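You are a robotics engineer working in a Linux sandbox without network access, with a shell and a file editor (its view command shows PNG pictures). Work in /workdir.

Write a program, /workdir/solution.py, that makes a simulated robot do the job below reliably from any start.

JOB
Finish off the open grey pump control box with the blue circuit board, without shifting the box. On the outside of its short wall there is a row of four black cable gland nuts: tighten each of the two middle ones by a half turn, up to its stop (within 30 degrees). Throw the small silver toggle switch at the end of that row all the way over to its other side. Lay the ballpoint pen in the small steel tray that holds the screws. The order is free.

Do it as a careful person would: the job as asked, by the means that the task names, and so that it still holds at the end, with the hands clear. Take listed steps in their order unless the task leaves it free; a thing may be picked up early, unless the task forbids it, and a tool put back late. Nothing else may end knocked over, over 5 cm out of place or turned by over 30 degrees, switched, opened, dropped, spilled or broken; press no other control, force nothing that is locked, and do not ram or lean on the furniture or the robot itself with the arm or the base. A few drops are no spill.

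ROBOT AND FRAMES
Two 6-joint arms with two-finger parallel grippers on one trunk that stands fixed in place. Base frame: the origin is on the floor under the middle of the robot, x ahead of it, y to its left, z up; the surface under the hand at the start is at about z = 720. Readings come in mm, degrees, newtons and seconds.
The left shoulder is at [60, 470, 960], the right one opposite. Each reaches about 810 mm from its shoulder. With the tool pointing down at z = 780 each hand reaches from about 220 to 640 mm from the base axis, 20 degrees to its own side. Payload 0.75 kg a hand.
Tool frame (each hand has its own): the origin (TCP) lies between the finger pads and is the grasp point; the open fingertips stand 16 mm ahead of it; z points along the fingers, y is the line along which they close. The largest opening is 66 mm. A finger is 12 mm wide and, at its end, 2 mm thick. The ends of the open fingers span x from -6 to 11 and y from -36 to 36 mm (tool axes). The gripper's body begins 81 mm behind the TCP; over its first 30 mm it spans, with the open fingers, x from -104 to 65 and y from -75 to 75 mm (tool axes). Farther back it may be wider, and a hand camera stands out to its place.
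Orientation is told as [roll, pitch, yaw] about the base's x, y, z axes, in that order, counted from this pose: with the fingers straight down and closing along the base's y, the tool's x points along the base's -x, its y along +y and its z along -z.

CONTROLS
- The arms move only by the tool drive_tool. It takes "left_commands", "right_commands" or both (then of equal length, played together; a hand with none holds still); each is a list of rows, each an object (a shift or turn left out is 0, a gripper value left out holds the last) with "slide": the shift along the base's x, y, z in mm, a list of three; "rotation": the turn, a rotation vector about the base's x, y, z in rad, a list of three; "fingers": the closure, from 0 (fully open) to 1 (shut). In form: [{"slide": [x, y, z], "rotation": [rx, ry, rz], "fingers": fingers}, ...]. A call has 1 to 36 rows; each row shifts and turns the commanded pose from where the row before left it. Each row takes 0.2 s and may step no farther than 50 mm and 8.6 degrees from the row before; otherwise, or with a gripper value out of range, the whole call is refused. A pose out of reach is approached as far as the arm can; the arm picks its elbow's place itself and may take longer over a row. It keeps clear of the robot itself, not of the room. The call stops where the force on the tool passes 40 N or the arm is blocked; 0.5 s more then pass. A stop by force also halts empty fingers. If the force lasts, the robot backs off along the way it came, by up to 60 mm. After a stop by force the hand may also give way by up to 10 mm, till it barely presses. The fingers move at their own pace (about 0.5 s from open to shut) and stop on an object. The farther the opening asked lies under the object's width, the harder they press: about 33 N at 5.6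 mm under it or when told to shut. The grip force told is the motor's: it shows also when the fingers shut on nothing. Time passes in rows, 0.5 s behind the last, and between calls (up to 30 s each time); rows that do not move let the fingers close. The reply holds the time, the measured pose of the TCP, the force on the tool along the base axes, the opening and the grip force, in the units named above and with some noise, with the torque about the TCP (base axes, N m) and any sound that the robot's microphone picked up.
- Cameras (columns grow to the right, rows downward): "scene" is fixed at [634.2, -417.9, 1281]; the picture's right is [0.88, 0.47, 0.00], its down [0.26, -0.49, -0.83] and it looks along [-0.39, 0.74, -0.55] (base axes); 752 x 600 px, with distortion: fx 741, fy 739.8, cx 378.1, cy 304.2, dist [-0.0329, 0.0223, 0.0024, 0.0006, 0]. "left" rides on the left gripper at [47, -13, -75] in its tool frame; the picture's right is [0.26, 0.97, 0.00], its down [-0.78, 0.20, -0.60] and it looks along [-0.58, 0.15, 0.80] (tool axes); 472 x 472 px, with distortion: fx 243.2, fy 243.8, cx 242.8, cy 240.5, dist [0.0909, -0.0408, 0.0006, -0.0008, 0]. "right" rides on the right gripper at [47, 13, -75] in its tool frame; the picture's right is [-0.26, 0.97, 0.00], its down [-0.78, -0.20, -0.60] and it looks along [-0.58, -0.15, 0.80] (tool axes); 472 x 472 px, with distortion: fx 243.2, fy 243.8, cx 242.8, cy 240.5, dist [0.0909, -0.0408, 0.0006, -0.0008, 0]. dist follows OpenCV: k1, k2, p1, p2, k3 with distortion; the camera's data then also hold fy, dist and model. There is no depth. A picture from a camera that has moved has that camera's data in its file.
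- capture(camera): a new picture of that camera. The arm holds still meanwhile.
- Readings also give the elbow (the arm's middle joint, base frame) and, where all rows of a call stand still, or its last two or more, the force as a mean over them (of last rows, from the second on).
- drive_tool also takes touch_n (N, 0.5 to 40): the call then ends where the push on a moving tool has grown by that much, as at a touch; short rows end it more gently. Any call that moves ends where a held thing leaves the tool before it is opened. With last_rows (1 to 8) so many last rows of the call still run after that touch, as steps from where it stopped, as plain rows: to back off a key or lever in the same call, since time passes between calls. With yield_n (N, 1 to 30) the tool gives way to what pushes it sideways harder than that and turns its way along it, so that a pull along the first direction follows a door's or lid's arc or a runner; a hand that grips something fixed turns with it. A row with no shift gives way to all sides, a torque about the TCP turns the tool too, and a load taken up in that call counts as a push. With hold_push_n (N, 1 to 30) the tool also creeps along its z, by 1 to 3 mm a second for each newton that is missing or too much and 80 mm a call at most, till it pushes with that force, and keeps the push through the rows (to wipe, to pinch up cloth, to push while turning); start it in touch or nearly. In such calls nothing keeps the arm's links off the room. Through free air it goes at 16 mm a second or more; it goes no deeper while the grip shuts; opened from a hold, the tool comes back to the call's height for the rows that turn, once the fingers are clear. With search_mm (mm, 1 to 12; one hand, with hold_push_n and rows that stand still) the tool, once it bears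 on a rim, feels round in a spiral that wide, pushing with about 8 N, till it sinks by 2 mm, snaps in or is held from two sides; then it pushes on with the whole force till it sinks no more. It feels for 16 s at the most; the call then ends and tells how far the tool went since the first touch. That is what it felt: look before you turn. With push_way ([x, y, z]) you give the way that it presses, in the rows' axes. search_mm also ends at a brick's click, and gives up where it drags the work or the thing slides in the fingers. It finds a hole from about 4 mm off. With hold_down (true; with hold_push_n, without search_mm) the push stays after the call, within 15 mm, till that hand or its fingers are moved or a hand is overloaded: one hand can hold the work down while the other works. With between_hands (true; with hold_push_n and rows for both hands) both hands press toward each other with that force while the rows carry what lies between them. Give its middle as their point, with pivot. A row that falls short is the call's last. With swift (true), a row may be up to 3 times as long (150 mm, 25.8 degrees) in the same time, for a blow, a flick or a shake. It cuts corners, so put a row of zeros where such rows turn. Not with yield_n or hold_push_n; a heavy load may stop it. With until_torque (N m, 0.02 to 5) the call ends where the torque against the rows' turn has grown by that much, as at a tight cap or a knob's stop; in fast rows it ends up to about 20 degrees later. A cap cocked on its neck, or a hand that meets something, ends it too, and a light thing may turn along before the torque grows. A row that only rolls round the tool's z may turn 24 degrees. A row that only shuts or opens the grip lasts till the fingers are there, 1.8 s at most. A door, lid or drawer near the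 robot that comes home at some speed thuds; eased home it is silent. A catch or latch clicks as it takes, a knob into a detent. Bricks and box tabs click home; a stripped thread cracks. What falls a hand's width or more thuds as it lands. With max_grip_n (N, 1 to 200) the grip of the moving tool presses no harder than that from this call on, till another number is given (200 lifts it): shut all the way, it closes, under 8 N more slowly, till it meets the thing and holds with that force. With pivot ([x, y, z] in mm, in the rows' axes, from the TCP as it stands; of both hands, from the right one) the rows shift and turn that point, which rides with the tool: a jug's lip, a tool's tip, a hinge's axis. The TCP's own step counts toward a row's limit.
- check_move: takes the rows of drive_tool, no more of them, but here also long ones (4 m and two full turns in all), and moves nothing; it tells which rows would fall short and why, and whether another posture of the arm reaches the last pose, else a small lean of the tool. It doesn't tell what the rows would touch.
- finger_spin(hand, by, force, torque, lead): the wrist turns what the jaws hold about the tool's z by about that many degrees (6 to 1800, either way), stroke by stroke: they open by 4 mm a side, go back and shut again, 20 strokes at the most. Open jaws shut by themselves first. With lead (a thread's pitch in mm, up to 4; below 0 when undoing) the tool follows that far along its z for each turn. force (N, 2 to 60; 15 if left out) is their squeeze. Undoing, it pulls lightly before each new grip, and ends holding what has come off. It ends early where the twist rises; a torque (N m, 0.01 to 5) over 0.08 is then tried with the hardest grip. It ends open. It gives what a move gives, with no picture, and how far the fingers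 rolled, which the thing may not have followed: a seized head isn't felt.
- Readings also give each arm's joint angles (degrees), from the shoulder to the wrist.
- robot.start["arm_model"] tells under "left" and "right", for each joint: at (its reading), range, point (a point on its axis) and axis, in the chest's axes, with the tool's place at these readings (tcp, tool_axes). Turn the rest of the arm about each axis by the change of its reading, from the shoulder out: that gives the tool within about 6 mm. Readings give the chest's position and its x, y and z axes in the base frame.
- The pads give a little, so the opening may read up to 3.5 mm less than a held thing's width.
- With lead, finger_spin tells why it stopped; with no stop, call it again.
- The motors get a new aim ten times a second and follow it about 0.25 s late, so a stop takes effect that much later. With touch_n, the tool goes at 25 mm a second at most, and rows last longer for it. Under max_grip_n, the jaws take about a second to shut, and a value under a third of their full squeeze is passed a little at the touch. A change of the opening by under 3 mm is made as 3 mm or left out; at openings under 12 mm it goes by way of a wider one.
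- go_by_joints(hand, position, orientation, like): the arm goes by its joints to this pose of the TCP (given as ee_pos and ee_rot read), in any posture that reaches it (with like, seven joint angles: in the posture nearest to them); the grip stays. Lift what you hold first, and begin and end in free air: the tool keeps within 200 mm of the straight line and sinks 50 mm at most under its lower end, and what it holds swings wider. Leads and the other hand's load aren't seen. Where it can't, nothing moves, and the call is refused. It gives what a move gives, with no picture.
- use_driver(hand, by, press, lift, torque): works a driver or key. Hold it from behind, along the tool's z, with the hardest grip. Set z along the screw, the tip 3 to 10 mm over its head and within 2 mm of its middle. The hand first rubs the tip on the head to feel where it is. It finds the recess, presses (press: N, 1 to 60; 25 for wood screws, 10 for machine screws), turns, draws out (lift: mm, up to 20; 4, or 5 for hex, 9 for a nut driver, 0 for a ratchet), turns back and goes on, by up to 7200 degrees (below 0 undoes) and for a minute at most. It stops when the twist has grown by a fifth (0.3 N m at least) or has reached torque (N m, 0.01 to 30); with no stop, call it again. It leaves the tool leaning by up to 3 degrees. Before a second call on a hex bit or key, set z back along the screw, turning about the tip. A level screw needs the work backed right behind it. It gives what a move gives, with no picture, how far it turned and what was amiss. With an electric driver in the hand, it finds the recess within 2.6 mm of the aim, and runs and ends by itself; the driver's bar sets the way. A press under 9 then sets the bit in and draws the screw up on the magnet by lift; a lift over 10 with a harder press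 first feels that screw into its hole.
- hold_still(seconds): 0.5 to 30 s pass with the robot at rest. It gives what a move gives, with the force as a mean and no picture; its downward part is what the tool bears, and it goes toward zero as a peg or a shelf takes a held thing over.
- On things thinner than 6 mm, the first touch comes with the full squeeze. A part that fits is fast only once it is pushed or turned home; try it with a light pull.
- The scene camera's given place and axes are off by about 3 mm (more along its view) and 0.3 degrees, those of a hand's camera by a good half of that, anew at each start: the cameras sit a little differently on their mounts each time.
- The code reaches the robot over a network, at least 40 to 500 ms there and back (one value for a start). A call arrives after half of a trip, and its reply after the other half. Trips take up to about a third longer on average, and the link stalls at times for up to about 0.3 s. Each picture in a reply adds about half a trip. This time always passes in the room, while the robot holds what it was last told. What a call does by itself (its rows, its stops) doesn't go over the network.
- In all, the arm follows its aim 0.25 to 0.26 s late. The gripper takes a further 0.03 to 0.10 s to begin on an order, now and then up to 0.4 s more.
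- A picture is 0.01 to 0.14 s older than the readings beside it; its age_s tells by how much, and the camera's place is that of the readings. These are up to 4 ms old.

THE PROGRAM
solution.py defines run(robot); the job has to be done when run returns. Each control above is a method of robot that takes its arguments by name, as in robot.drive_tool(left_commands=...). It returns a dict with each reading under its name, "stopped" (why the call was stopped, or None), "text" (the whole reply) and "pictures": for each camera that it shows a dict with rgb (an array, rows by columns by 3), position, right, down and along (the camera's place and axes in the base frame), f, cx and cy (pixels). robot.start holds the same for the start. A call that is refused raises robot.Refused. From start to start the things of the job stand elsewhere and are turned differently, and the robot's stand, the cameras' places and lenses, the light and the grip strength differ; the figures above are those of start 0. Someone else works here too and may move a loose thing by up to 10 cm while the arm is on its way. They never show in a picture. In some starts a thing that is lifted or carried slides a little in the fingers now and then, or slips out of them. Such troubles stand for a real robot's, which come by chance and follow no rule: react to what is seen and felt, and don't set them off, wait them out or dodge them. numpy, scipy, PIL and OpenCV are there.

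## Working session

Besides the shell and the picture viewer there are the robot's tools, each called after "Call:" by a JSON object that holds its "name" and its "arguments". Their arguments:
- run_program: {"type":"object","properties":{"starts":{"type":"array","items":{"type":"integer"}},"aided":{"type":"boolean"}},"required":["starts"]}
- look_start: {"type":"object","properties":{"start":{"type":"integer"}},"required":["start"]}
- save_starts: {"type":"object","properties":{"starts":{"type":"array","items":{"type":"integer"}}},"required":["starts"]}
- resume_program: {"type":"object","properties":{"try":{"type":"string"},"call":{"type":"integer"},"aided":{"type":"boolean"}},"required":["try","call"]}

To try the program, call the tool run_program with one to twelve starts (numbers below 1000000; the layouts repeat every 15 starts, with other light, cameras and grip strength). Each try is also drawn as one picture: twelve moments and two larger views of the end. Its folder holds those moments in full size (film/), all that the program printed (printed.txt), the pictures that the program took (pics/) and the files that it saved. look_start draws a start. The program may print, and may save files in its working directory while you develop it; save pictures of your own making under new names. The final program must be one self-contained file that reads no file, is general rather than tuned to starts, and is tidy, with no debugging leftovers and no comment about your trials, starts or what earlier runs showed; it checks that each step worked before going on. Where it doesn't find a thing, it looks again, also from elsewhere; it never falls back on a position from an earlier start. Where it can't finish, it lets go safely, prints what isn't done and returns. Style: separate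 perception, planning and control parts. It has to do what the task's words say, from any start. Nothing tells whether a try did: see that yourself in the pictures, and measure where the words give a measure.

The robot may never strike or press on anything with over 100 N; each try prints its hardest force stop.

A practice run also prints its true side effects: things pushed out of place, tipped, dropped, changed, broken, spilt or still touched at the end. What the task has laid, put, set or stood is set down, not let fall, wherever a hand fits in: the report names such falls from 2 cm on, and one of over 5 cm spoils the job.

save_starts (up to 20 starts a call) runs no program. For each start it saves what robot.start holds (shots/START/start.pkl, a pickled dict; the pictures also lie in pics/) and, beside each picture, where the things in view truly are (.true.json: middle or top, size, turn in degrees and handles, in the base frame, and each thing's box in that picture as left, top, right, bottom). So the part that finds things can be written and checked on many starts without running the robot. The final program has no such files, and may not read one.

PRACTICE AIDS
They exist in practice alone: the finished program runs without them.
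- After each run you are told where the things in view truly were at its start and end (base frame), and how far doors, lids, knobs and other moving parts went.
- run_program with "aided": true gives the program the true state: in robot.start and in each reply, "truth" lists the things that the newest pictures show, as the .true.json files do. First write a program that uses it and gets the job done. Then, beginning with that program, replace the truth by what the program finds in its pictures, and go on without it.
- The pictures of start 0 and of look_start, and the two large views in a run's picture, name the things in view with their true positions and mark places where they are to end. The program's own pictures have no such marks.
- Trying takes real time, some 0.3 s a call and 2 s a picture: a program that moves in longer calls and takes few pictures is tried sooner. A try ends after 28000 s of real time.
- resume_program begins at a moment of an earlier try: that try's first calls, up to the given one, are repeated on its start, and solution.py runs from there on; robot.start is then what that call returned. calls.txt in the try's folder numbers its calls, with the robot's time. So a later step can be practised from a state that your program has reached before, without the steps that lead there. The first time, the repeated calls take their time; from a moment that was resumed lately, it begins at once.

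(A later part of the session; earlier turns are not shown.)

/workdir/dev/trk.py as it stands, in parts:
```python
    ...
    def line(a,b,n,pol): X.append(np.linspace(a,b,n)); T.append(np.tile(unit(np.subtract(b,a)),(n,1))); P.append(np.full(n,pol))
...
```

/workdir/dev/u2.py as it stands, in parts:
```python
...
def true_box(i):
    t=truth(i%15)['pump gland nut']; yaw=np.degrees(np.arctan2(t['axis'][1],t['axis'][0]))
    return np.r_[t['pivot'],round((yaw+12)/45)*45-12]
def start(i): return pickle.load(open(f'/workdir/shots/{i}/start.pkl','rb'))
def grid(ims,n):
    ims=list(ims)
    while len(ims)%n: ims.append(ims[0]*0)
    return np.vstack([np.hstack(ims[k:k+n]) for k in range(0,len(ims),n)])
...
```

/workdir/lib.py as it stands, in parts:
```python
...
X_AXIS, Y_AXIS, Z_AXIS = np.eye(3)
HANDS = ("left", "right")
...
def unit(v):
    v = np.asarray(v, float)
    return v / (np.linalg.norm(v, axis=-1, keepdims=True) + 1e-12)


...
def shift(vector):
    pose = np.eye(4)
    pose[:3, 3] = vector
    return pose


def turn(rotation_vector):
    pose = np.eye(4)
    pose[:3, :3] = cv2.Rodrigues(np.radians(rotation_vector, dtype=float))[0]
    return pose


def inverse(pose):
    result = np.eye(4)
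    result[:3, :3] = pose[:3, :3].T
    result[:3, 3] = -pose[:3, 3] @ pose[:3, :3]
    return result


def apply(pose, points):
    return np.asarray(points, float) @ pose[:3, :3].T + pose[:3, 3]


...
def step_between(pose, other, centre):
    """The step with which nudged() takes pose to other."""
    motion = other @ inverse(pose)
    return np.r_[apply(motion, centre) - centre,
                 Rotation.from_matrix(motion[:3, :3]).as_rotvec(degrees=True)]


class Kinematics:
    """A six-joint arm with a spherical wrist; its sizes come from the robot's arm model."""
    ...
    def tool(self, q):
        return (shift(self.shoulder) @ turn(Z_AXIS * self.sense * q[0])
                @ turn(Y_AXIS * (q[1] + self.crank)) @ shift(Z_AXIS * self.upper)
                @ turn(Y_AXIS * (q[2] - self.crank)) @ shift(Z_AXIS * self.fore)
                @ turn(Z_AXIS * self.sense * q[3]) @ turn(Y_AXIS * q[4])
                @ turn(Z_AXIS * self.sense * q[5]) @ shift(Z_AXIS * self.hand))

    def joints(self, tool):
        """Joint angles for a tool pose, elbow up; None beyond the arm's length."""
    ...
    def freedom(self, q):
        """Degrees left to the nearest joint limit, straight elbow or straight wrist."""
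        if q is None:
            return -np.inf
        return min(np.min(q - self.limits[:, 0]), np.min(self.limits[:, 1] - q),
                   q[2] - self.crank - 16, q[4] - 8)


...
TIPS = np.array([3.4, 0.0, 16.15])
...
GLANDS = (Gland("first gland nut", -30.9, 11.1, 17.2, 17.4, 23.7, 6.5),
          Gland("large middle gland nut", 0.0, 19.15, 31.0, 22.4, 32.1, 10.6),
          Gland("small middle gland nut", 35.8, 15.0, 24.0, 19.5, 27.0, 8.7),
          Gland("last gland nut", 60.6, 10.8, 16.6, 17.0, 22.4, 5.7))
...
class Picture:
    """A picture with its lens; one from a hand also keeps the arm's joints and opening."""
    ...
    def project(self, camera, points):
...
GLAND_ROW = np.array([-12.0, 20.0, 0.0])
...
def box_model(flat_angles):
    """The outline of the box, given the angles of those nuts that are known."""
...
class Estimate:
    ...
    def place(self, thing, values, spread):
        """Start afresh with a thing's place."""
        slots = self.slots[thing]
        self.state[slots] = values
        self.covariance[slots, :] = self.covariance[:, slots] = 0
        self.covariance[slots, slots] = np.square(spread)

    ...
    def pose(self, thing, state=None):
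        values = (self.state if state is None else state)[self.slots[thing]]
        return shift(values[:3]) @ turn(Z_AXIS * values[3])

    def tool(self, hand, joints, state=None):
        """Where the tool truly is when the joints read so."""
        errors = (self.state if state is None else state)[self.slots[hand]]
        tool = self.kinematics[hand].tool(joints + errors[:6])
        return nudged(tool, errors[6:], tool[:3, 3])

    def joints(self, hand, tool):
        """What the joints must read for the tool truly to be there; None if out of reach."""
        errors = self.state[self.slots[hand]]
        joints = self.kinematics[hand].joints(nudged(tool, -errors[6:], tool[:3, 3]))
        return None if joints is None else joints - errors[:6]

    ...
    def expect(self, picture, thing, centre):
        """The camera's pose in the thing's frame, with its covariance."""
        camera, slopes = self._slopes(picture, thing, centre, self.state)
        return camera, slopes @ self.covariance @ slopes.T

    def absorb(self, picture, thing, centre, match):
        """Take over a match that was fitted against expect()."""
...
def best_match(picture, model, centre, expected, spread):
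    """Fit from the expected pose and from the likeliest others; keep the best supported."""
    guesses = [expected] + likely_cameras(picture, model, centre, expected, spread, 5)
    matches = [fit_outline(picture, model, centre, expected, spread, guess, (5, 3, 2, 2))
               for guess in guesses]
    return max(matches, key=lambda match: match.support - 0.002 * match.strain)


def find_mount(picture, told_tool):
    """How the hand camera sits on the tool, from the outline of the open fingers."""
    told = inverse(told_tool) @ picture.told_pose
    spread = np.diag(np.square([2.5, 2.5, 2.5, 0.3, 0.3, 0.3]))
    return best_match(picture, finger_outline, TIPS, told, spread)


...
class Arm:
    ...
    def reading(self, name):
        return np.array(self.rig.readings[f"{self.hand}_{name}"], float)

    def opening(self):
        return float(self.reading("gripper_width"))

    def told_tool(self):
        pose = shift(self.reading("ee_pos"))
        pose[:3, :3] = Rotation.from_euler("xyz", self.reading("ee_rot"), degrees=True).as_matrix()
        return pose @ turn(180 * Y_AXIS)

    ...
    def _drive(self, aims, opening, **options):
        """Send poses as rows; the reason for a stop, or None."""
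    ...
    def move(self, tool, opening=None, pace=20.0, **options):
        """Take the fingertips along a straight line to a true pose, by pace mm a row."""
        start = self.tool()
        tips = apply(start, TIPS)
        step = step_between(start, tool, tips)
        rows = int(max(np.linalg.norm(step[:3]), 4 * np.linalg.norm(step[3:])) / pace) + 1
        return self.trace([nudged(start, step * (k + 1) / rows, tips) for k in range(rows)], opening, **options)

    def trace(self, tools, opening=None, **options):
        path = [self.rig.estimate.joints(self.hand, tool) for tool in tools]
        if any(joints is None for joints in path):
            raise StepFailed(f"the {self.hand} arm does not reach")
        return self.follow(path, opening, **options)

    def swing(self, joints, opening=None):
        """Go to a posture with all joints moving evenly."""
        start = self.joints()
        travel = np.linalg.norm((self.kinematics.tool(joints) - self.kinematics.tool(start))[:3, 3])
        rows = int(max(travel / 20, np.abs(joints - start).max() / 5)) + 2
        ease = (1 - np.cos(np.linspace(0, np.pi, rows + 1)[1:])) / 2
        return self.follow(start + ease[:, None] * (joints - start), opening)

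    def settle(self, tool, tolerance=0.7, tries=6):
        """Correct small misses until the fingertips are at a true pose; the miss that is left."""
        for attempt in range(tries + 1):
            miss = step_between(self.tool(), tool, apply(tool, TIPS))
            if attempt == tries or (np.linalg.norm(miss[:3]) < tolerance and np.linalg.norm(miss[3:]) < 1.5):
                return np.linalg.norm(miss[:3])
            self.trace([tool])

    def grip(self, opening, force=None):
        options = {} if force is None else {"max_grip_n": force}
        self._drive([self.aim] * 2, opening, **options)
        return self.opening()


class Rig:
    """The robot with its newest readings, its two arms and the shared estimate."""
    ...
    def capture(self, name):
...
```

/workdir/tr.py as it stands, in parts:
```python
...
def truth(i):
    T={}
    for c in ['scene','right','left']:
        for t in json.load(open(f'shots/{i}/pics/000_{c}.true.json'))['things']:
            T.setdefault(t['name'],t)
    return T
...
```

```bash
cd /workdir && cat dev/u2.py tr.py build.sh && cat > dev/x2.py <<'EOF'

import pickle
def nut_tool(g,theta,out,phi,side,beta=0):
    return shift([-out,g.y,0])@turn(X_AXIS*theta)@turn(Z_AXIS*beta)@turn(Y_AXIS*(90+phi))@turn(Z_AXIS*90*side)@shift(-TIPS)
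def run(robot):
    rig=Rig(robot); LOG=[]
    def raw(A,qs,tag):
        A._drive([A.kinematics.tool(q) for q in qs]+[A.kinematics.tool(qs[-1])]*2,None)
        LOG.append(dict(h=A.hand,tag=tag,aim=qs[-1],q=A.joints(),F=A.reading('ft_force'),T=A.reading('wrist_torque'),stop=rig.readings['stopped'],t=rig.readings['time_s']))
    for h,side,cases in (('left',1,[(562,53,-12,0),(612,3,-12,0),(607,187,33,0),(512,-47,-12,0)]),('right',-1,[(562,-97,-12,0),(512,-47,-12,0),(541,-183,-57,20)])):
        A=rig.arms[h]; K=A.kinematics; home=A.joints()
        for x,y,yaw,beta in cases:
            B=shift([x,y,767+75])@turn(Z_AXIS*yaw)
            path=lambda th:K.joints(B@nut_tool(GLANDS[1],th,20,28,side,beta))
            ths=[t for t in range(-50,51,10) if K.freedom(path(t))>2]
            print(h,x,y,ths)
            if len(ths)<3 or np.diff(ths).max()>10 or np.abs(np.diff([path(t) for t in ths],axis=0)).max()>90: continue
            A.swing(path(ths[0]))
            seq=ths+ths[::-1][1:]
            for a,b in zip(seq,seq[1:]):
                raw(A,[path(t) for t in np.linspace(a,b,4)[1:]],(x,y,b,np.sign(b-a)))
        A.swing(home)
        rng=np.random.default_rng(1); n=0
        while n<25:
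            tl=shift([rng.uniform(350,560),rng.uniform(30,250)*side,rng.uniform(900,960)])@turn(Z_AXIS*rng.uniform(-60,60))@turn(Y_AXIS*rng.uniform(115,185))@turn(Z_AXIS*rng.uniform(-100,100))
            q=K.joints(tl)
            if K.freedom(q)<12 or abs(q[3])>120: continue
            n+=1; A.swing(q)
            for s in (1,-1):
                raw(A,[q+s*d for d in (1,2,3,4,4,4,3,2,1,0)],('r',n,-s))
        A.swing(home)
        if h=='left': A.swing(K.joints(shift([300,420,1060])@turn(Y_AXIS*180)))
    pickle.dump(LOG,open('log.pkl','wb'))
EOF
python - <<'EOF'
import sys; sys.path.insert(0,'dev')
from u2 import *
np.set_printoptions(suppress=True,precision=1,linewidth=200)
exec(open('dev/x2.py').read())
s=start(3)
for i in range(15): print(i,start(i)['left_ee_pos'],start(i)['right_ee_pos'])
for h,side,cases in (('left',1,[(562,53,-12,0),(612,3,-12,0),(607,187,33,0),(512,-47,-12,0)]),('right',-1,[(562,-97,-12,0),(512,-47,-12,0),(541,-183,-57,20)])):
    K=Kinematics(s,h); print(K.limits.tolist(),K.crank,K.upper,K.fore,K.hand)
    for x,y,yaw,beta in cases:
        B=shift([x,y,767])@turn(Z_AXIS*yaw)
        print(h,x,y,[K.joints(B@nut_tool(GLANDS[1],th,20,28,side,beta)) for th in (-30,0,30)])
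EOF
```

```text
import sys,pickle,glob,os; sys.path.insert(0,'/workdir')
from lib import *
from tr import truth
np.set_printoptions(suppress=True,precision=2,linewidth=200)
def true_box(i):
    t=truth(i%15)['pump gland nut']; yaw=np.degrees(np.arctan2(t['axis'][1],t['axis'][0]))
    return np.r_[t['pivot'],round((yaw+12)/45)*45-12]
def start(i): return pickle.load(open(f'/workdir/shots/{i}/start.pkl','rb'))
def grid(ims,n):
    ims=list(ims)
    while len(ims)%n: ims.append(ims[0]*0)
    return np.vstack([np.hstack(ims[k:k+n]) for k in range(0,len(ims),n)])
def draw(p,cam,ol,centre,z=2,half=(130,100),text=''):
    E,N,w=p.find_edges(cam,ol,2); U=p.project(cam,ol.points); c=p.project(cam,centre).astype(int)-half; c=np.clip(c,0,p.size-2*np.array(half))
    im=(255*(p.rgb[:,:,::-1]/255.)**.7).astype(np.uint8); im[p.covered>0,0]//=2
    im=cv2.resize(im[c[1]:c[1]+2*half[1],c[0]:c[0]+2*half[0]],None,fx=z,fy=z,interpolation=cv2.INTER_CUBIC)
    for u,e,ww in zip(U,E,w): cv2.circle(im,tuple(((u-c+.5)*z-.5).round().astype(int).tolist()),1 if z>1.2 else 0,(0,255,0) if ww>.3 and np.linalg.norm(u-e)<1 else (0,0,255),-1)
    cv2.putText(im,text,(4,16),0,.5,(0,255,255),1)
    return im
import json,pickle,sys
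def truth(i):
    T={}
    for c in ['scene','right','left']:
        for t in json.load(open(f'shots/{i}/pics/000_{c}.true.json'))['things']:
            T.setdefault(t['name'],t)
    return T
if __name__=='__main__':
  for i in range(15):
    T=truth(i); d=pickle.load(open(f'shots/{i}/start.pkl','rb'))
    print('==',i,'L',d['left_ee_pos'],'R',d['right_ee_pos'],'cam',d['pictures']['scene']['position'],d['pictures']['scene']['f'], d['chest position'])
    for n in ['ballpoint pen','screw tray']:
        t=T.get(n)
        if t: print('  ',n,t['centre'],t['size'],t['yaw'],t['foot_top_z'])
    for n in ['sensor gland nut','pump gland nut','solar gland nut','battery gland nut','mode switch']:
        t=T.get(n)
        if t: print('  ',n,t['centre'],t['pivot'],t['axis'],t['now'],t['shut_open'])
    print('  ',[n for n in T if 'gland' not in n and n not in ('ballpoint pen','screw tray','mode switch')])
#!/bin/bash
# usage: build.sh [replacement for the job's run()]
cd /workdir; cat src/*.py > lib.py; cat lib.py $1 > solution.py
0 [330.3, 256.5, 1059.5] [285.6, -52.1, 1042.6]
1 [353.1, 224.7, 1063.6] [282.9, -62.9, 1008.2]
2 [400.5, 261.6, 970.2] [288.1, -35.8, 1036.7]
3 [406.2, 276.9, 1029.4] [345.0, -78.7, 980.2]
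4 [444.9, 292.3, 972.1] [350.8, -46.5, 982.0]
5 [386.3, 161.0, 975.0] [341.4, -93.3, 970.6]
6 [279.9, 75.6, 1059.0] [346.6, -234.7, 1062.2]
7 [452.4, 354.0, 988.6] [283.4, -61.5, 1021.5]
8 [326.1, 138.1, 1044.6] [400.1, -261.0, 979.1]
9 [328.4, 133.3, 1041.7] [313.4, -164.2, 1063.2]
10 [431.6, 263.6, 986.7] [338.0, -104.9, 1032.8]
11 [386.2, 160.8, 964.1] [399.6, -122.1, 967.6]
12 [383.2, 224.6, 1042.1] [347.6, -67.6, 1008.9]
13 [336.1, 111.5, 1034.0] [347.9, -233.4, 1057.5]
14 [377.5, 255.3, 1058.7] [282.3, -61.4, 940.8]
[[-175.0, 175.0], [-104.0, 70.0], [2.0, 178.0], [-175.0, 175.0], [-105.0, 126.0], [-175.0, 175.0]] 11.22893243814628 305.8942464316712 299.9927332453238 199.71702481260812
left 562 53 [array([  46.9,   51.6,   92.7, -145.8,   33.7,  102.1]), array([  51.9,   53.6,   84.2, -108.1,   36.6,   43.6]), array([ 56.2,  60.6,  71.8, -91.2,  51.6,   2.9])]
left 612 3 [array([  46.6,   61.1,   69.8, -129.7,   23.6,   83.7]), array([ 51. ,  65.2,  57.9, -88. ,  33.8,  18.4]), array([ 54.9,  76.8,  36.3, -76.7,  52.6, -21.7])]
left 607 187 [array([ 46.1,  57.7,  77.6, -89.8,  55.3,  72.8]), array([ 47.1,  64.7,  58.8, -70.5,  67.3,  27.1]), array([ 47.9,  88.3,  12.5, -65.4,  90.8, -20.9])]
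left 512 -47 [array([  59. ,   57.9,   77.3, -118.3,   33.5,   80.3]), array([ 62.8,  62.6,  63.6, -85.9,  43.3,  24.2]), array([ 65.9,  74.6,  41. , -75.2,  61.8, -15.9])]
[[-175.0, 175.0], [-104.0, 70.0], [2.0, 178.0], [-175.0, 175.0], [-105.0, 126.0], [-175.0, 175.0]] 11.223349665877588 305.81579422914047 300.0476795444351 199.71965351462038
right 562 -97 [array([ 56.8,  70.2,  50.3, -71.8,  72.9,  -6.7]), array([ 54.8,  58.8,  72.1, -81.1,  55.2,  32.2]), array([  52.3,   53.9,   86.7, -106.2,   46.3,   81.4])]
right 512 -47 [array([ 63.7,  75.9,  38.2, -67.7,  80.9, -10.8]), array([ 62.3,  61.6,  65.7, -74.9,  61.7,  29.5]), array([ 60.7,  55.7,  82.3, -96.7,  51.1,  76.6])]
right 541 -183 [array([ 50.8,  72.8,  38. , -53. ,  90.9,  -8.5]), array([ 52.8,  61.3,  66.5, -67.3,  73.1,  34.3]), array([ 54.5,  61.6,  77.3, -87.1,  72.7,  76.4])]
```

```bash
cd /workdir && ls runs/005_start3 runs/005_start3/film && python -c "
import cv2,glob
fs=sorted(glob.glob('runs/005_start3/film/*'))
for f in fs: print(f,cv2.imread(f).shape if cv2.imread(f) is not None else None)"
```

```text
runs/005_start3:
calls.txt
film
film.png
log.pkl
out.txt
pics
printed.txt
solution.py

runs/005_start3/film:
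00_0s.png
01_19s.png
02_41s.png
03_59s.png
04_77s.png
05_95s.png
06_113s.png
07_137s.png
08_161s.png
09_190s.png
10_225s.png
11_256s.png
runs/005_start3/film/00_0s.png (400, 640, 3)
runs/005_start3/film/01_19s.png (400, 640, 3)
runs/005_start3/film/02_41s.png (400, 640, 3)
runs/005_start3/film/03_59s.png (400, 640, 3)
runs/005_start3/film/04_77s.png (400, 640, 3)
runs/005_start3/film/05_95s.png (400, 640, 3)
runs/005_start3/film/06_113s.png (400, 640, 3)
runs/005_start3/film/07_137s.png (400, 640, 3)
runs/005_start3/film/08_161s.png (400, 640, 3)
runs/005_start3/film/09_190s.png (400, 640, 3)
runs/005_start3/film/10_225s.png (400, 640, 3)
runs/005_start3/film/11_256s.png (400, 640, 3)
```

View /workdir/shots/3/pics/000_scene.png

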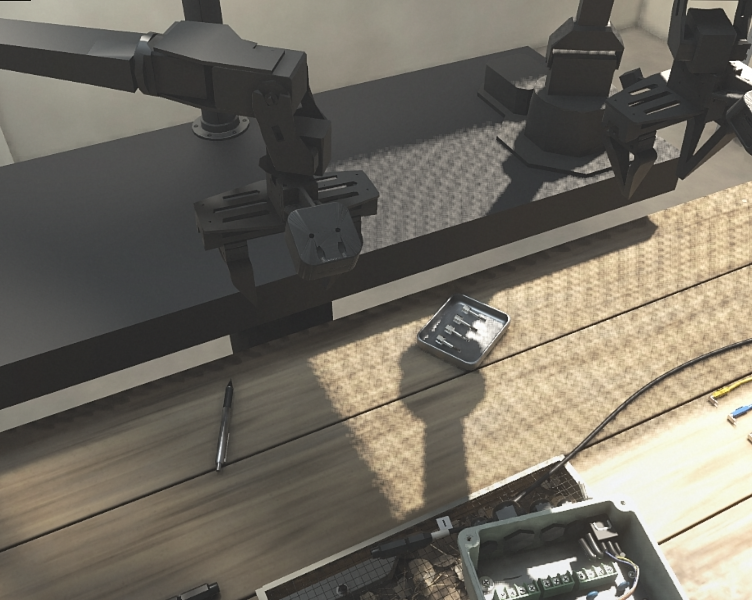

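```bash
cd /workdir && cat > t13.py <<'EOF'
import sys; sys.path.insert(0,'dev')
from u2 import *
np.set_printoptions(suppress=True,precision=0,linewidth=200)
def tool(c,el,az,roll): return shift(c)@turn(Z_AXIS*az)@turn(Y_AXIS*(90+el))@turn(Z_AXIS*roll)@shift(-TIPS)
for i in (0,1,2,5,9,13,4,6):
    s=start(i); b=true_box(i); B=shift(b[:3])@turn(Z_AXIS*b[3]); print('==',i,b,s['chest position'])
    for h in HANDS:
        K=Kinematics(s,h)
        for g in GLANDS[1:3]:
            print(' ',h,g.y,[ (az,int(max(K.freedom(K.joints(B@tool([-19,g.y,0],26,az,90 if h=='left' else -90))),-99))) for az in range(-30,31,10)], K.joints(B@tool([-19,g.y,0],26,0,90 if h=='left' else -90)))
# overlay hand boxes
ims=[]
for i,h in ((3,'right'),(0,'left'),(6,'left'),(8,'right')):
    s=start(i); p=Picture('scene',s['pictures']['scene'])
    T=shift(s[h+'_ee_pos']); T[:3,:3]=Rotation.from_euler('xyz',s[h+'_ee_rot'],degrees=True).as_matrix(); T=T@turn(180*Y_AXIS)
    im=(255*(p.rgb[:,:,::-1]/255.)**.5).astype(np.uint8); im=cv2.resize(im,None,fx=2,fy=2)
    for box in (((-30,30),(-75,75),(-105,-81)),((-111,-35),(-22,22),(-135,-95))):
        P=np.array(list(itertools.product(*box))); U=p.project(p.told_pose,apply(T,P))*2
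        for a in range(8):
            for b_ in range(a):
                if bin(a^b_).count('1')==1: cv2.line(im,tuple(U[a].astype(int).tolist()),tuple(U[b_].astype(int).tolist()),(0,255,0),1)
    c=np.clip((p.project(p.told_pose,apply(T,[0,0,-70]))*2).astype(int)-[280,220],0,[1504-560,1200-440]); ims.append(im[c[1]:c[1]+440,c[0]:c[0]+560])
cv2.imwrite('v/hand.png',grid(ims,2))
EOF
python t13.py
```

```text
== 0 [612.  53. 767. -12.] [0.0, 0.1, 960.1]
  left 0.0 [(-30, 8), (-20, 14), (-10, 13), (0, 11), (10, 7), (20, 1), (30, -9)] [  48.   59.   74. -108.   33.   39.]
  left 35.8 [(-30, 15), (-20, 4), (-10, 16), (0, 14), (10, 10), (20, 6), (30, 0)] [  44.   56.   80. -117.   33.   47.]
  right 0.0 [(-30, -99), (-20, -99), (-10, -99), (0, -99), (10, -99), (20, -99), (30, -6)] None
  right 35.8 [(-30, -99), (-20, -99), (-10, -99), (0, -99), (10, -99), (20, -99), (30, -99)] None
== 1 [562.   3. 767. -12.] [0.0, -0.1, 960.2]
  left 0.0 [(-30, 1), (-20, 14), (-10, 13), (0, 9), (10, 5), (20, -2), (30, -99)] [ 55.  60.  71. -99.  39.  34.]
  left 35.8 [(-30, -3), (-20, 17), (-10, 16), (0, 13), (10, 9), (20, 4), (30, -4)] [  52.   57.   79. -107.   38.   42.]
  right 0.0 [(-30, -99), (-20, -99), (-10, -99), (0, -99), (10, 0), (20, 5), (30, 10)] None
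  right 35.8 [(-30, -99), (-20, -99), (-10, -99), (0, -99), (10, -99), (20, -2), (30, 3)] None
== 2 [562.  53. 767. -12.] [0.1, -0.1, 960.1]
  left 0.0 [(-30, -1), (-20, 18), (-10, 18), (0, 15), (10, 12), (20, 7), (30, 0)] [  52.   54.   84. -111.   38.   47.]
  left 35.8 [(-30, 5), (-20, 9), (-10, 20), (0, 18), (10, 15), (20, 11), (30, 6)] [  49.   52.   91. -120.   38.   54.]
  right 0.0 [(-30, -99), (-20, -99), (-10, -99), (0, -99), (10, -99), (20, -5), (30, 2)] None
  right 35.8 [(-30, -99), (-20, -99), (-10, -99), (0, -99), (10, -99), (20, -99), (30, -9)] None
== 5 [612.   3. 767. -12.] [-0.1, 0.2, 960.0]
  left 0.0 [(-30, -1), (-20, 9), (-10, 7), (0, 4), (10, -1), (20, -99), (30, -99)] [ 51.  66.  58. -92.  35.  23.]
  left 35.8 [(-30, 7), (-20, 12), (-10, 11), (0, 8), (10, 3), (20, -3), (30, -99)] [  48.   62.   67. -102.   33.   32.]
  right 0.0 [(-30, -99), (-20, -99), (-10, -99), (0, -99), (10, -11), (20, 0), (30, 4)] None
  right 35.8 [(-30, -99), (-20, -99), (-10, -99), (0, -99), (10, -99), (20, -99), (30, -3)] None
== 9 [512. -47. 767. -12.] [0.2, -0.1, 960.0]
  left 0.0 [(-30, 15), (-20, 13), (-10, 10), (0, 6), (10, 0), (20, -12), (30, -99)] [ 63.  63.  64. -89.  44.  27.]
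  left 35.8 [(-30, 11), (-20, 16), (-10, 14), (0, 11), (10, 6), (20, 0), (30, -99)] [ 60.  59.  74. -97.  43.  36.]
  right 0.0 [(-30, -99), (-20, -16), (-10, 0), (0, 7), (10, 12), (20, 16), (30, 19)] [ 63.  62.  65. -77.  63.  31.]
  right 35.8 [(-30, -99), (-20, -99), (-10, -99), (0, 0), (10, 7), (20, 11), (30, 15)] [ 64.  70.  49. -72.  66.  22.]
== 13 [562. -97. 767. -12.] [-0.1, 0.0, 960.1]
  left 0.0 [(-30, 3), (-20, 0), (-10, -4), (0, -99), (10, -99), (20, -99), (30, -99)] None
  left 35.8 [(-30, 5), (-20, 6), (-10, 2), (0, -3), (10, -99), (20, -99), (30, -99)] [ 59.  73.  42. -79.  42.  10.]
  right 0.0 [(-30, -99), (-20, -4), (-10, 4), (0, 10), (10, 14), (20, 18), (30, 20)] [ 55.  60.  72. -83.  56.  34.]
  right 35.8 [(-30, -99), (-20, -99), (-10, -4), (0, 4), (10, 9), (20, 13), (30, 16)] [ 56.  66.  58. -78.  59.  26.]
== 4 [607. 187. 767.  33.] [0.0, -0.0, 960.0]
  left 0.0 [(-30, 18), (-20, 14), (-10, 10), (0, 4), (10, -4), (20, -99), (30, -99)] [ 47.  66.  58. -73.  68.  28.]
  left 35.8 [(-30, 21), (-20, 19), (-10, 15), (0, 10), (10, 4), (20, -4), (30, -99)] [ 47.  59.  73. -76.  66.  37.]
  right 0.0 [(-30, -99), (-20, -99), (-10, -99), (0, -99), (10, -99), (20, -99), (30, -99)] None
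  right 35.8 [(-30, -99), (-20, -99), (-10, -99), (0, -99), (10, -99), (20, -99), (30, -99)] None
== 6 [ 541. -183.  767.  -57.] [-0.4, -0.1, 960.2]
  left 0.0 [(-30, -99), (-20, -99), (-10, -99), (0, -99), (10, -99), (20, -99), (30, -99)] None
  left 35.8 [(-30, -99), (-20, -99), (-10, -99), (0, -99), (10, -99), (20, -99), (30, -99)] None
  right 0.0 [(-30, -99), (-20, -99), (-10, -99), (0, -12), (10, 0), (20, 7), (30, 13)] [ 52.  83.  22. -60. 100.  22.]
  right 35.8 [(-30, -99), (-20, -99), (-10, -99), (0, -99), (10, -14), (20, 0), (30, 7)] None
```

View /workdir/v/hand.png

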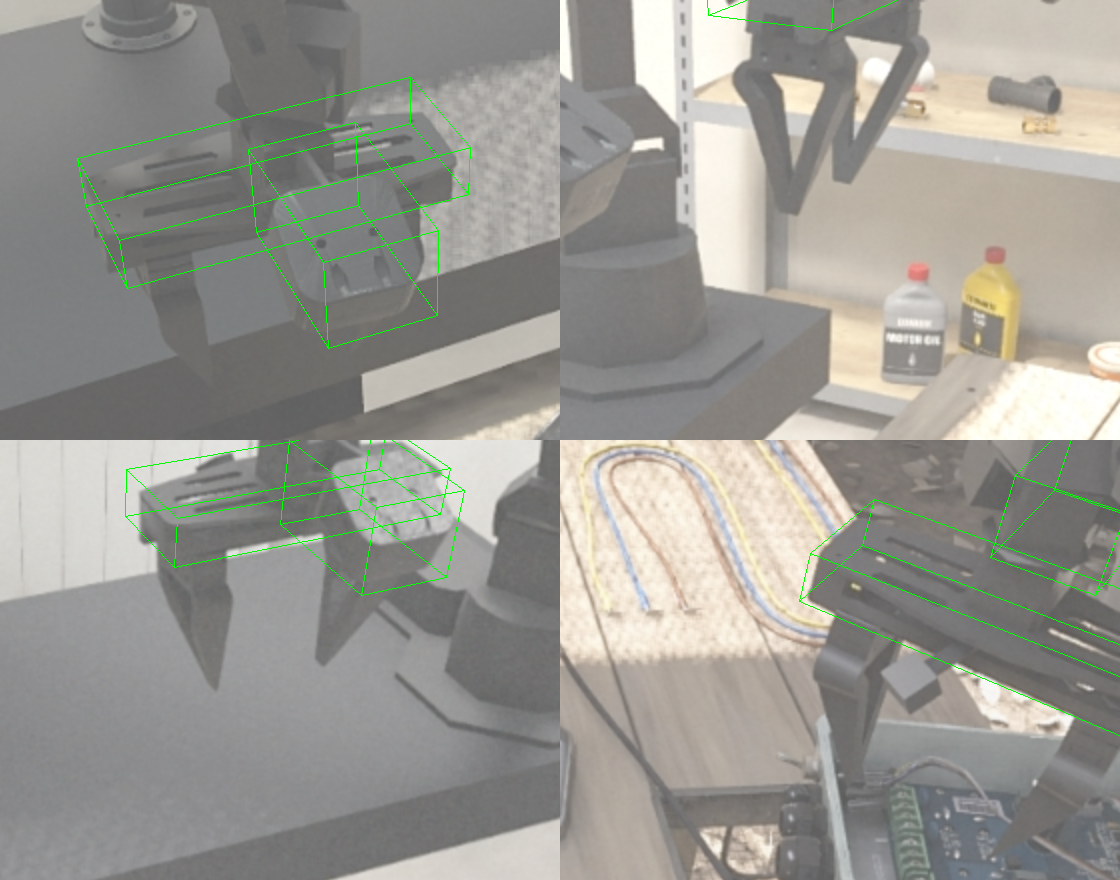

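```bash
cd /workdir && python - <<'EOF'
from tr import truth
T=truth(8)
for n,t in T.items():
    if 'box' in n or 'switch' in n or 'pump' in n or 'pen' in n or 'tray' in n: print(t)
print(list(T))
EOF
cat > dev/x3.py <<'EOF'

import pickle
np.set_printoptions(suppress=True,precision=1,linewidth=220)
def nut_tool(g,theta,out,el,az,side):
    z=(turn(Z_AXIS*az)@turn(Y_AXIS*el))[:3,0]; n=turn(X_AXIS*theta)[:3,2]; x=side*unit(np.cross(n,z))
    P=shift([-out,g.y,0]); P[:3,:3]=np.c_[x,np.cross(z,x),z]
    return P@shift(-TIPS)
def run(robot):
    T={t['name']:t for t in robot.start['truth']}
    t=T['pump gland nut']; yaw=np.degrees(np.arctan2(t['axis'][1],t['axis'][0])); P0=np.array(t['pivot'])
    rig=Rig(robot); E=rig.estimate; E.place('box',np.r_[t['pivot'],yaw],[3,3,.5,1])
    h='left' if t['pivot'][1]>-20 else 'right'; A=rig.arms[h]; LOG=[]; OUT=open('out.txt','w')
    def pr(*a): print(*a,file=OUT,flush=True)
    p=rig.capture(h); E.mounts[h]=find_mount(p,A.told_tool()).camera; M=box_model({})
    def look(tag=''):
        p=rig.capture(h); cam,S=E.expect(p,'box',GLAND_ROW); m=best_match(p,M,GLAND_ROW,cam,S); E.absorb(p,'box',GLAND_ROW,m)
        pr(' look',len(LOG),step_between(cam,m.camera,GLAND_ROW),round(m.support,2)); d=dict(p.__dict__); d['rgb']=p.rgb.astype(np.uint8); del d['grey']; LOG.append((d,m.camera,tag,rig.readings.get('truth')))
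    def st(tag,tool):
        T={t['name']:t for t in rig.readings.get('truth',[])}
        tt=[T.get(n,{}).get('now') for n in ('pump gland nut','solar gland nut')]+[np.array(T['pump gland nut']['pivot'])-P0 if 'pump gland nut' in T else None]
        B=inverse(E.pose('box')); pr(tag,step_between(tool,B@A.tool(),apply(tool,TIPS)),'w',A.opening(),A.reading('grasp_force'),'F',(B[:3,:3]@A.reading('ft_force')).round(),'T',round(A.tool()[:3,2]@A.reading('wrist_torque'),2),*tt,rig.readings['stopped'] or '')
    B=lambda:E.pose('box')
    hard=yaw<-40; side=1 if h=='left' else -1
    if hard: O=rig.arms['left']; O.swing(O.kinematics.joints(shift([300,350,1060])@turn(Y_AXIS*180)))
    for d in (140,70):
        v=shift(GLAND_ROW)@turn(Z_AXIS*30*hard)@turn(Y_AXIS*130)@shift([0,0,-d])@turn(Z_AXIS*90*side); A.swing(E.joints(h,B()@v)); st('view',v); look()
    for g,out,op,az,ths in ((GLANDS[2],17,40,28*hard,[(9,30),(-30,30),(-30,30),(-30,15)]),(GLANDS[1],19,48,20*hard,[(20,40),(-20,40),(-20,40),(-20,25)])):
        W=lambda th,o=out:nut_tool(g,th,o,25,az,side)
        pre=W(ths[0][0])@shift([0,0,-8]); pre=shift([-22,0,0])@pre; A.move(B()@pre,op,pace=8); look()
        A.settle(B()@pre); st('pre',pre); look()
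        if not hard:
            for o in (out+8,out+6,out+4,out+2,out,out-2,out-4):
                tl=W(ths[0][0],o); A.move(B()@tl,pace=5); A.settle(B()@tl); A.grip(0,8); st('probe %d'%o,tl); A.grip(op)
        for a,b in ths:
            tl=W(a); A.move(B()@tl,pace=5); st('in',tl); look(); A.settle(B()@tl); st('in',tl)
            A.grip(0,8); st('grip',tl)
            n=max(1,round((b-a)/15))
            for k in range(n):
                ts=[W(a+(b-a)*(k+f)/n) for f in (.25,.5,.75,1)]
                A.trace([B()@x for x in ts],free=False); st('  turn %d'%(a+(b-a)*(k+1)/n),ts[-1])
            A.grip(op); st('open',ts[-1]); look()
        A.move(B()@shift([-35,0,8])@ts[-1],pace=8); look()
        pr(A.sag.round(2).tolist(),A.friction.round(2).tolist())
    A.swing(E.joints(h,B()@v)); look()
    pickle.dump(LOG,open('log.pkl','wb'))
EOF
./build.sh dev/x3.py
```

```text
{'name': 'ballpoint pen', 'centre': [282.0, 59.0, 724.0], 'size': [138.0, 12.0, 10.0], 'yaw': -16.0, 'tilt': 22, 'foot_top_z': [717.0, 731.0], 'box': [288, 429, 374, 472]}
{'name': 'screw tray', 'centre': [506.0, 45.0, 728.0], 'size': [90.0, 110.0, 16.0], 'yaw': 121.0, 'tilt': 0, 'foot_top_z': [720.0, 736.0], 'box': [409, 335, 479, 398]}
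{'name': 'pump gland nut', 'centre': [530.0, -166.0, 767.0], 'handles': [[532.0, -169.0, 767.0]], 'moves': 'turns', 'axis': [0.54, -0.84, 0.0], 'pivot': [541.0, -183.0, 767.0], 'now': 0.0, 'shut_open': [0.0, 180.0], 'box': [579, 395, 603, 421]}
{'name': 'mode switch', 'centre': [595.0, -121.0, 784.0], 'handles': [[593.0, -118.0, 786.0]], 'moves': 'turns', 'axis': [-0.84, -0.54, 0.0], 'pivot': [602.0, -131.0, 778.0], 'now': -25.0, 'shut_open': [-25.0, 25.0], 'box': [579, 352, 594, 361]}
{'name': 'pump control box', 'centre': [634.0, -280.0, 759.0], 'size': [181.0, 288.0, 78.0], 'yaw': -147.0, 'tilt': 0, 'foot_top_z': [720.0, 798.0], 'box': [593, 334, 767, 484]}
{'name': 'control box cover', 'centre': [504.0, -464.0, 731.0], 'size': [181.0, 280.0, 23.0], 'yaw': -146.0, 'tilt': 0, 'foot_top_z': [720.0, 743.0], 'box': [676, 497, 767, 614]}
['ballpoint pen', 'screw tray', 'pump gland nut', 'solar gland nut', 'mode switch', 'sensor gland nut', 'minus array plug', 'speed knob', 'timer knob', 'battery gland nut', 'pump control box', 'control box cover', 'knurled cover screw']
```

Call:
{"name": "run_program", "arguments": {"starts": [3,6], "aided": true}}

```text
start 3: the program ran to its end; ended at 402 s after 221 calls; force stops 0; side effects: none; picture: runs/006_start3/film.png
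truly, at the start (base frame, mm): ballpoint pen middle [269.0, -158.0, 724.0], turned -24.0 degrees; screw tray middle [264.0, 174.0, 728.0], turned -150.0 degrees; pump gland nut middle [542.0, 57.0, 767.0], turned to 0.0 degrees (shut 0.0, open 180.0); solar gland nut middle [552.0, 92.0, 767.0], turned to 0.0 degrees (shut 0.0, open 180.0); mode switch middle [556.0, 135.0, 784.0], turned to -25.0 degrees (shut -25.0, open 25.0); minus array plug middle [501.0, -30.0, 729.0], turned 171.0 degrees; sensor gland nut middle [539.0, 26.0, 767.0], turned to 0.0 degrees (shut 0.0, open 180.0); black array lead middle [467.0, 332.0, 723.0]; plus array plug middle [468.0, -271.0, 729.0], turned 0.0 degrees; W fork lug middle [498.0, 405.0, 724.0], turned -33.0 degrees; knurled cover screw middle [277.0, 143.0, 728.0], turned -102.0 degrees; battery gland nut middle [559.0, 116.0, 767.0], turned to 0.0 degrees (shut 0.0, open 180.0); TANK terminal screw middle [608.0, 9.0, 766.0], turned to 0.0 degrees (shut 0.0, open 360.0); V fork lug middle [530.0, 405.0, 724.0], turned -27.0 degrees; COM2 terminal screw middle [610.0, 18.0, 766.0], turned to 0.0 degrees (shut 0.0, open 360.0); knurled cover screw middle [255.0, 183.0, 728.0], turned -102.0 degrees
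truly, at the end (base frame, mm): ballpoint pen middle [269.0, -158.0, 724.0], turned -24.0 degrees; screw tray middle [264.0, 174.0, 728.0], turned -150.0 degrees; pump gland nut middle [544.0, 57.0, 767.0], turned to 180.0 degrees (shut 0.0, open 180.0); solar gland nut middle [553.0, 92.0, 767.0], turned to 180.0 degrees (shut 0.0, open 180.0); mode switch middle [557.0, 135.0, 784.0], turned to -25.0 degrees (shut -25.0, open 25.0); battery gland nut middle [560.0, 115.0, 767.0], turned to 0.0 degrees (shut 0.0, open 180.0); sensor gland nut middle [541.0, 26.0, 767.0], turned to 0.0 degrees (shut 0.0, open 180.0); V terminal screw middle [620.0, 61.0, 766.0], turned to 0.0 degrees (shut 0.0, open 360.0); U terminal screw middle [622.0, 70.0, 766.0], turned to 0.0 degrees (shut 0.0, open 360.0); W terminal screw middle [618.0, 51.0, 766.0], turned to 0.0 degrees (shut 0.0, open 360.0); P- terminal screw middle [627.0, 85.0, 766.0], turned to 0.0 degrees (shut 0.0, open 360.0); WELL terminal screw middle [616.0, 36.0, 766.0], turned to 0.0 degrees (shut 0.0, open 360.0); P+ terminal screw middle [629.0, 95.0, 766.0], turned to 0.0 degrees (shut 0.0, open 360.0); COM1 terminal screw middle [614.0, 27.0, 766.0], turned to 0.0 degrees (shut 0.0, open 360.0); B- terminal screw middle [631.0, 104.0, 766.0], turned to 0.0 degrees (shut 0.0, open 360.0); COM2 terminal screw middle [612.0, 17.0, 766.0], turned to 0.0 degrees (shut 0.0, open 360.0)
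truly, parts that move: pump gland nut turns from 0 (shut) to 180 (open) degrees: 0 at the start, 0 to 180 on the way, 180 at the end; solar gland nut turns from 0 (shut) to 180 (open) degrees: 0 at the start, 0 to 180 on the way, 180 at the end; mode switch turns from -25 (shut) to 25 (open) degrees: -25 at the start, -25 to -25 on the way, -25 at the end; sensor gland nut turns from 0 (shut) to 180 (open) degrees: 0 at the start, 0 to 0 on the way, 0 at the end; battery gland nut turns from 0 (shut) to 180 (open) degrees: 0 at the start, 0 to 0 on the way, 0 at the end; TANK terminal screw turns from 0 (shut) to 360 (open) degrees: 0 at the start, 0 to 0 on the way, 0 at the end; COM2 terminal screw turns from 0 (shut) to 360 (open) degrees: 0 at the start, 0 to 0 on the way, 0 at the end; U terminal screw turns from 0 (shut) to 360 (open) degrees: 0 at the start, 0 to 0 on the way, 0 at the end

start 6: the program ran to its end; ended at 259 s after 139 calls; force stops 0; side effects: none; picture: runs/006_start6/film.png
truly, at the start (base frame, mm): ballpoint pen middle [223.0, -68.0, 724.0], turned 53.0 degrees; screw tray middle [345.0, 100.0, 728.0], turned -178.0 degrees; pump gland nut middle [530.0, -166.0, 767.0], turned to 0.0 degrees (shut 0.0, open 180.0); solar gland nut middle [561.0, -148.0, 767.0], turned to 0.0 degrees (shut 0.0, open 180.0); mode switch middle [595.0, -121.0, 784.0], turned to -25.0 degrees (shut -25.0, open 25.0); knurled cover screw middle [342.0, 90.0, 728.0], turned -130.0 degrees; knurled cover screw middle [343.0, 67.0, 728.0], turned -130.0 degrees; knurled cover screw middle [341.0, 113.0, 728.0], turned -130.0 degrees; knurled cover screw middle [340.0, 136.0, 728.0], turned -130.0 degrees; sensor gland nut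 middle [506.0, -186.0, 767.0], turned to 0.0 degrees (shut 0.0, open 180.0); minus array plug middle [440.0, -199.0, 729.0], turned 127.0 degrees; TANK terminal screw middle [542.0, -247.0, 766.0], turned to 0.0 degrees (shut 0.0, open 360.0); speed knob middle [552.0, -285.0, 773.0], turned to 0.0 degrees (shut 0.0, open 270.0); COM2 terminal screw middle [550.0, -242.0, 766.0], turned to 0.0 degrees (shut 0.0, open 360.0); plus array plug middle [246.0, -346.0, 729.0], turned -45.0 degrees; COM1 terminal screw middle [558.0, -236.0, 766.0], turned to 0.0 degrees (shut 0.0, open 360.0)
truly, at the end (base frame, mm): ballpoint pen middle [223.0, -68.0, 724.0], turned 53.0 degrees; screw tray middle [345.0, 100.0, 728.0], turned -178.0 degrees; pump gland nut middle [523.0, -187.0, 767.0], turned to 180.0 degrees (shut 0.0, open 180.0); solar gland nut middle [552.0, -166.0, 767.0], turned to 176.1 degrees (shut 0.0, open 180.0); mode switch middle [583.0, -136.0, 784.0], turned to -25.0 degrees (shut -25.0, open 25.0); sensor gland nut middle [500.0, -209.0, 767.0], turned to 0.0 degrees (shut 0.0, open 180.0); battery gland nut middle [573.0, -153.0, 767.0], turned to 0.0 degrees (shut 0.0, open 180.0); minus array plug middle [440.0, -199.0, 729.0], turned 127.0 degrees; WELL terminal screw middle [564.0, -249.0, 766.0], turned to 0.0 degrees (shut 0.0, open 360.0); W terminal screw middle [576.0, -239.0, 766.0], turned to 0.0 degrees (shut 0.0, open 360.0); COM1 terminal screw middle [557.0, -255.0, 766.0], turned to 0.0 degrees (shut 0.0, open 360.0); V terminal screw middle [584.0, -233.0, 766.0], turned to 0.0 degrees (shut 0.0, open 360.0); COM2 terminal screw middle [549.0, -261.0, 766.0], turned to 0.0 degrees (shut 0.0, open 360.0); U terminal screw middle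 [591.0, -227.0, 766.0], turned to 0.0 degrees (shut 0.0, open 360.0); TANK terminal screw middle [542.0, -267.0, 766.0], turned to 0.0 degrees (shut 0.0, open 360.0); P- terminal screw middle [604.0, -218.0, 766.0], turned to 0.0 degrees (shut 0.0, open 360.0)
truly, parts that move: pump gland nut turns from 0 (shut) to 180 (open) degrees: 0 at the start, 0 to 180 on the way, 180 at the end; solar gland nut turns from 0 (shut) to 180 (open) degrees: 0 at the start, 0 to 176.1 on the way, 176.1 at the end; mode switch turns from -25 (shut) to 25 (open) degrees: -25 at the start, -25 to -25 on the way, -25 at the end; sensor gland nut turns from 0 (shut) to 180 (open) degrees: 0 at the start, 0 to 0 on the way, 0 at the end; TANK terminal screw turns from 0 (shut) to 360 (open) degrees: 0 at the start, 0 to 0 on the way, 0 at the end; speed knob turns from 0 (shut) to 270 (open) degrees: 0 at the start, 0 to 0 on the way, 0 at the end; COM2 terminal screw turns from 0 (shut) to 360 (open) degrees: 0 at the start, 0 to 0 on the way, 0 at the end; COM1 terminal screw turns from 0 (shut) to 360 (open) degrees: 0 at the start, 0 to 0 on the way, 0 at the end
```

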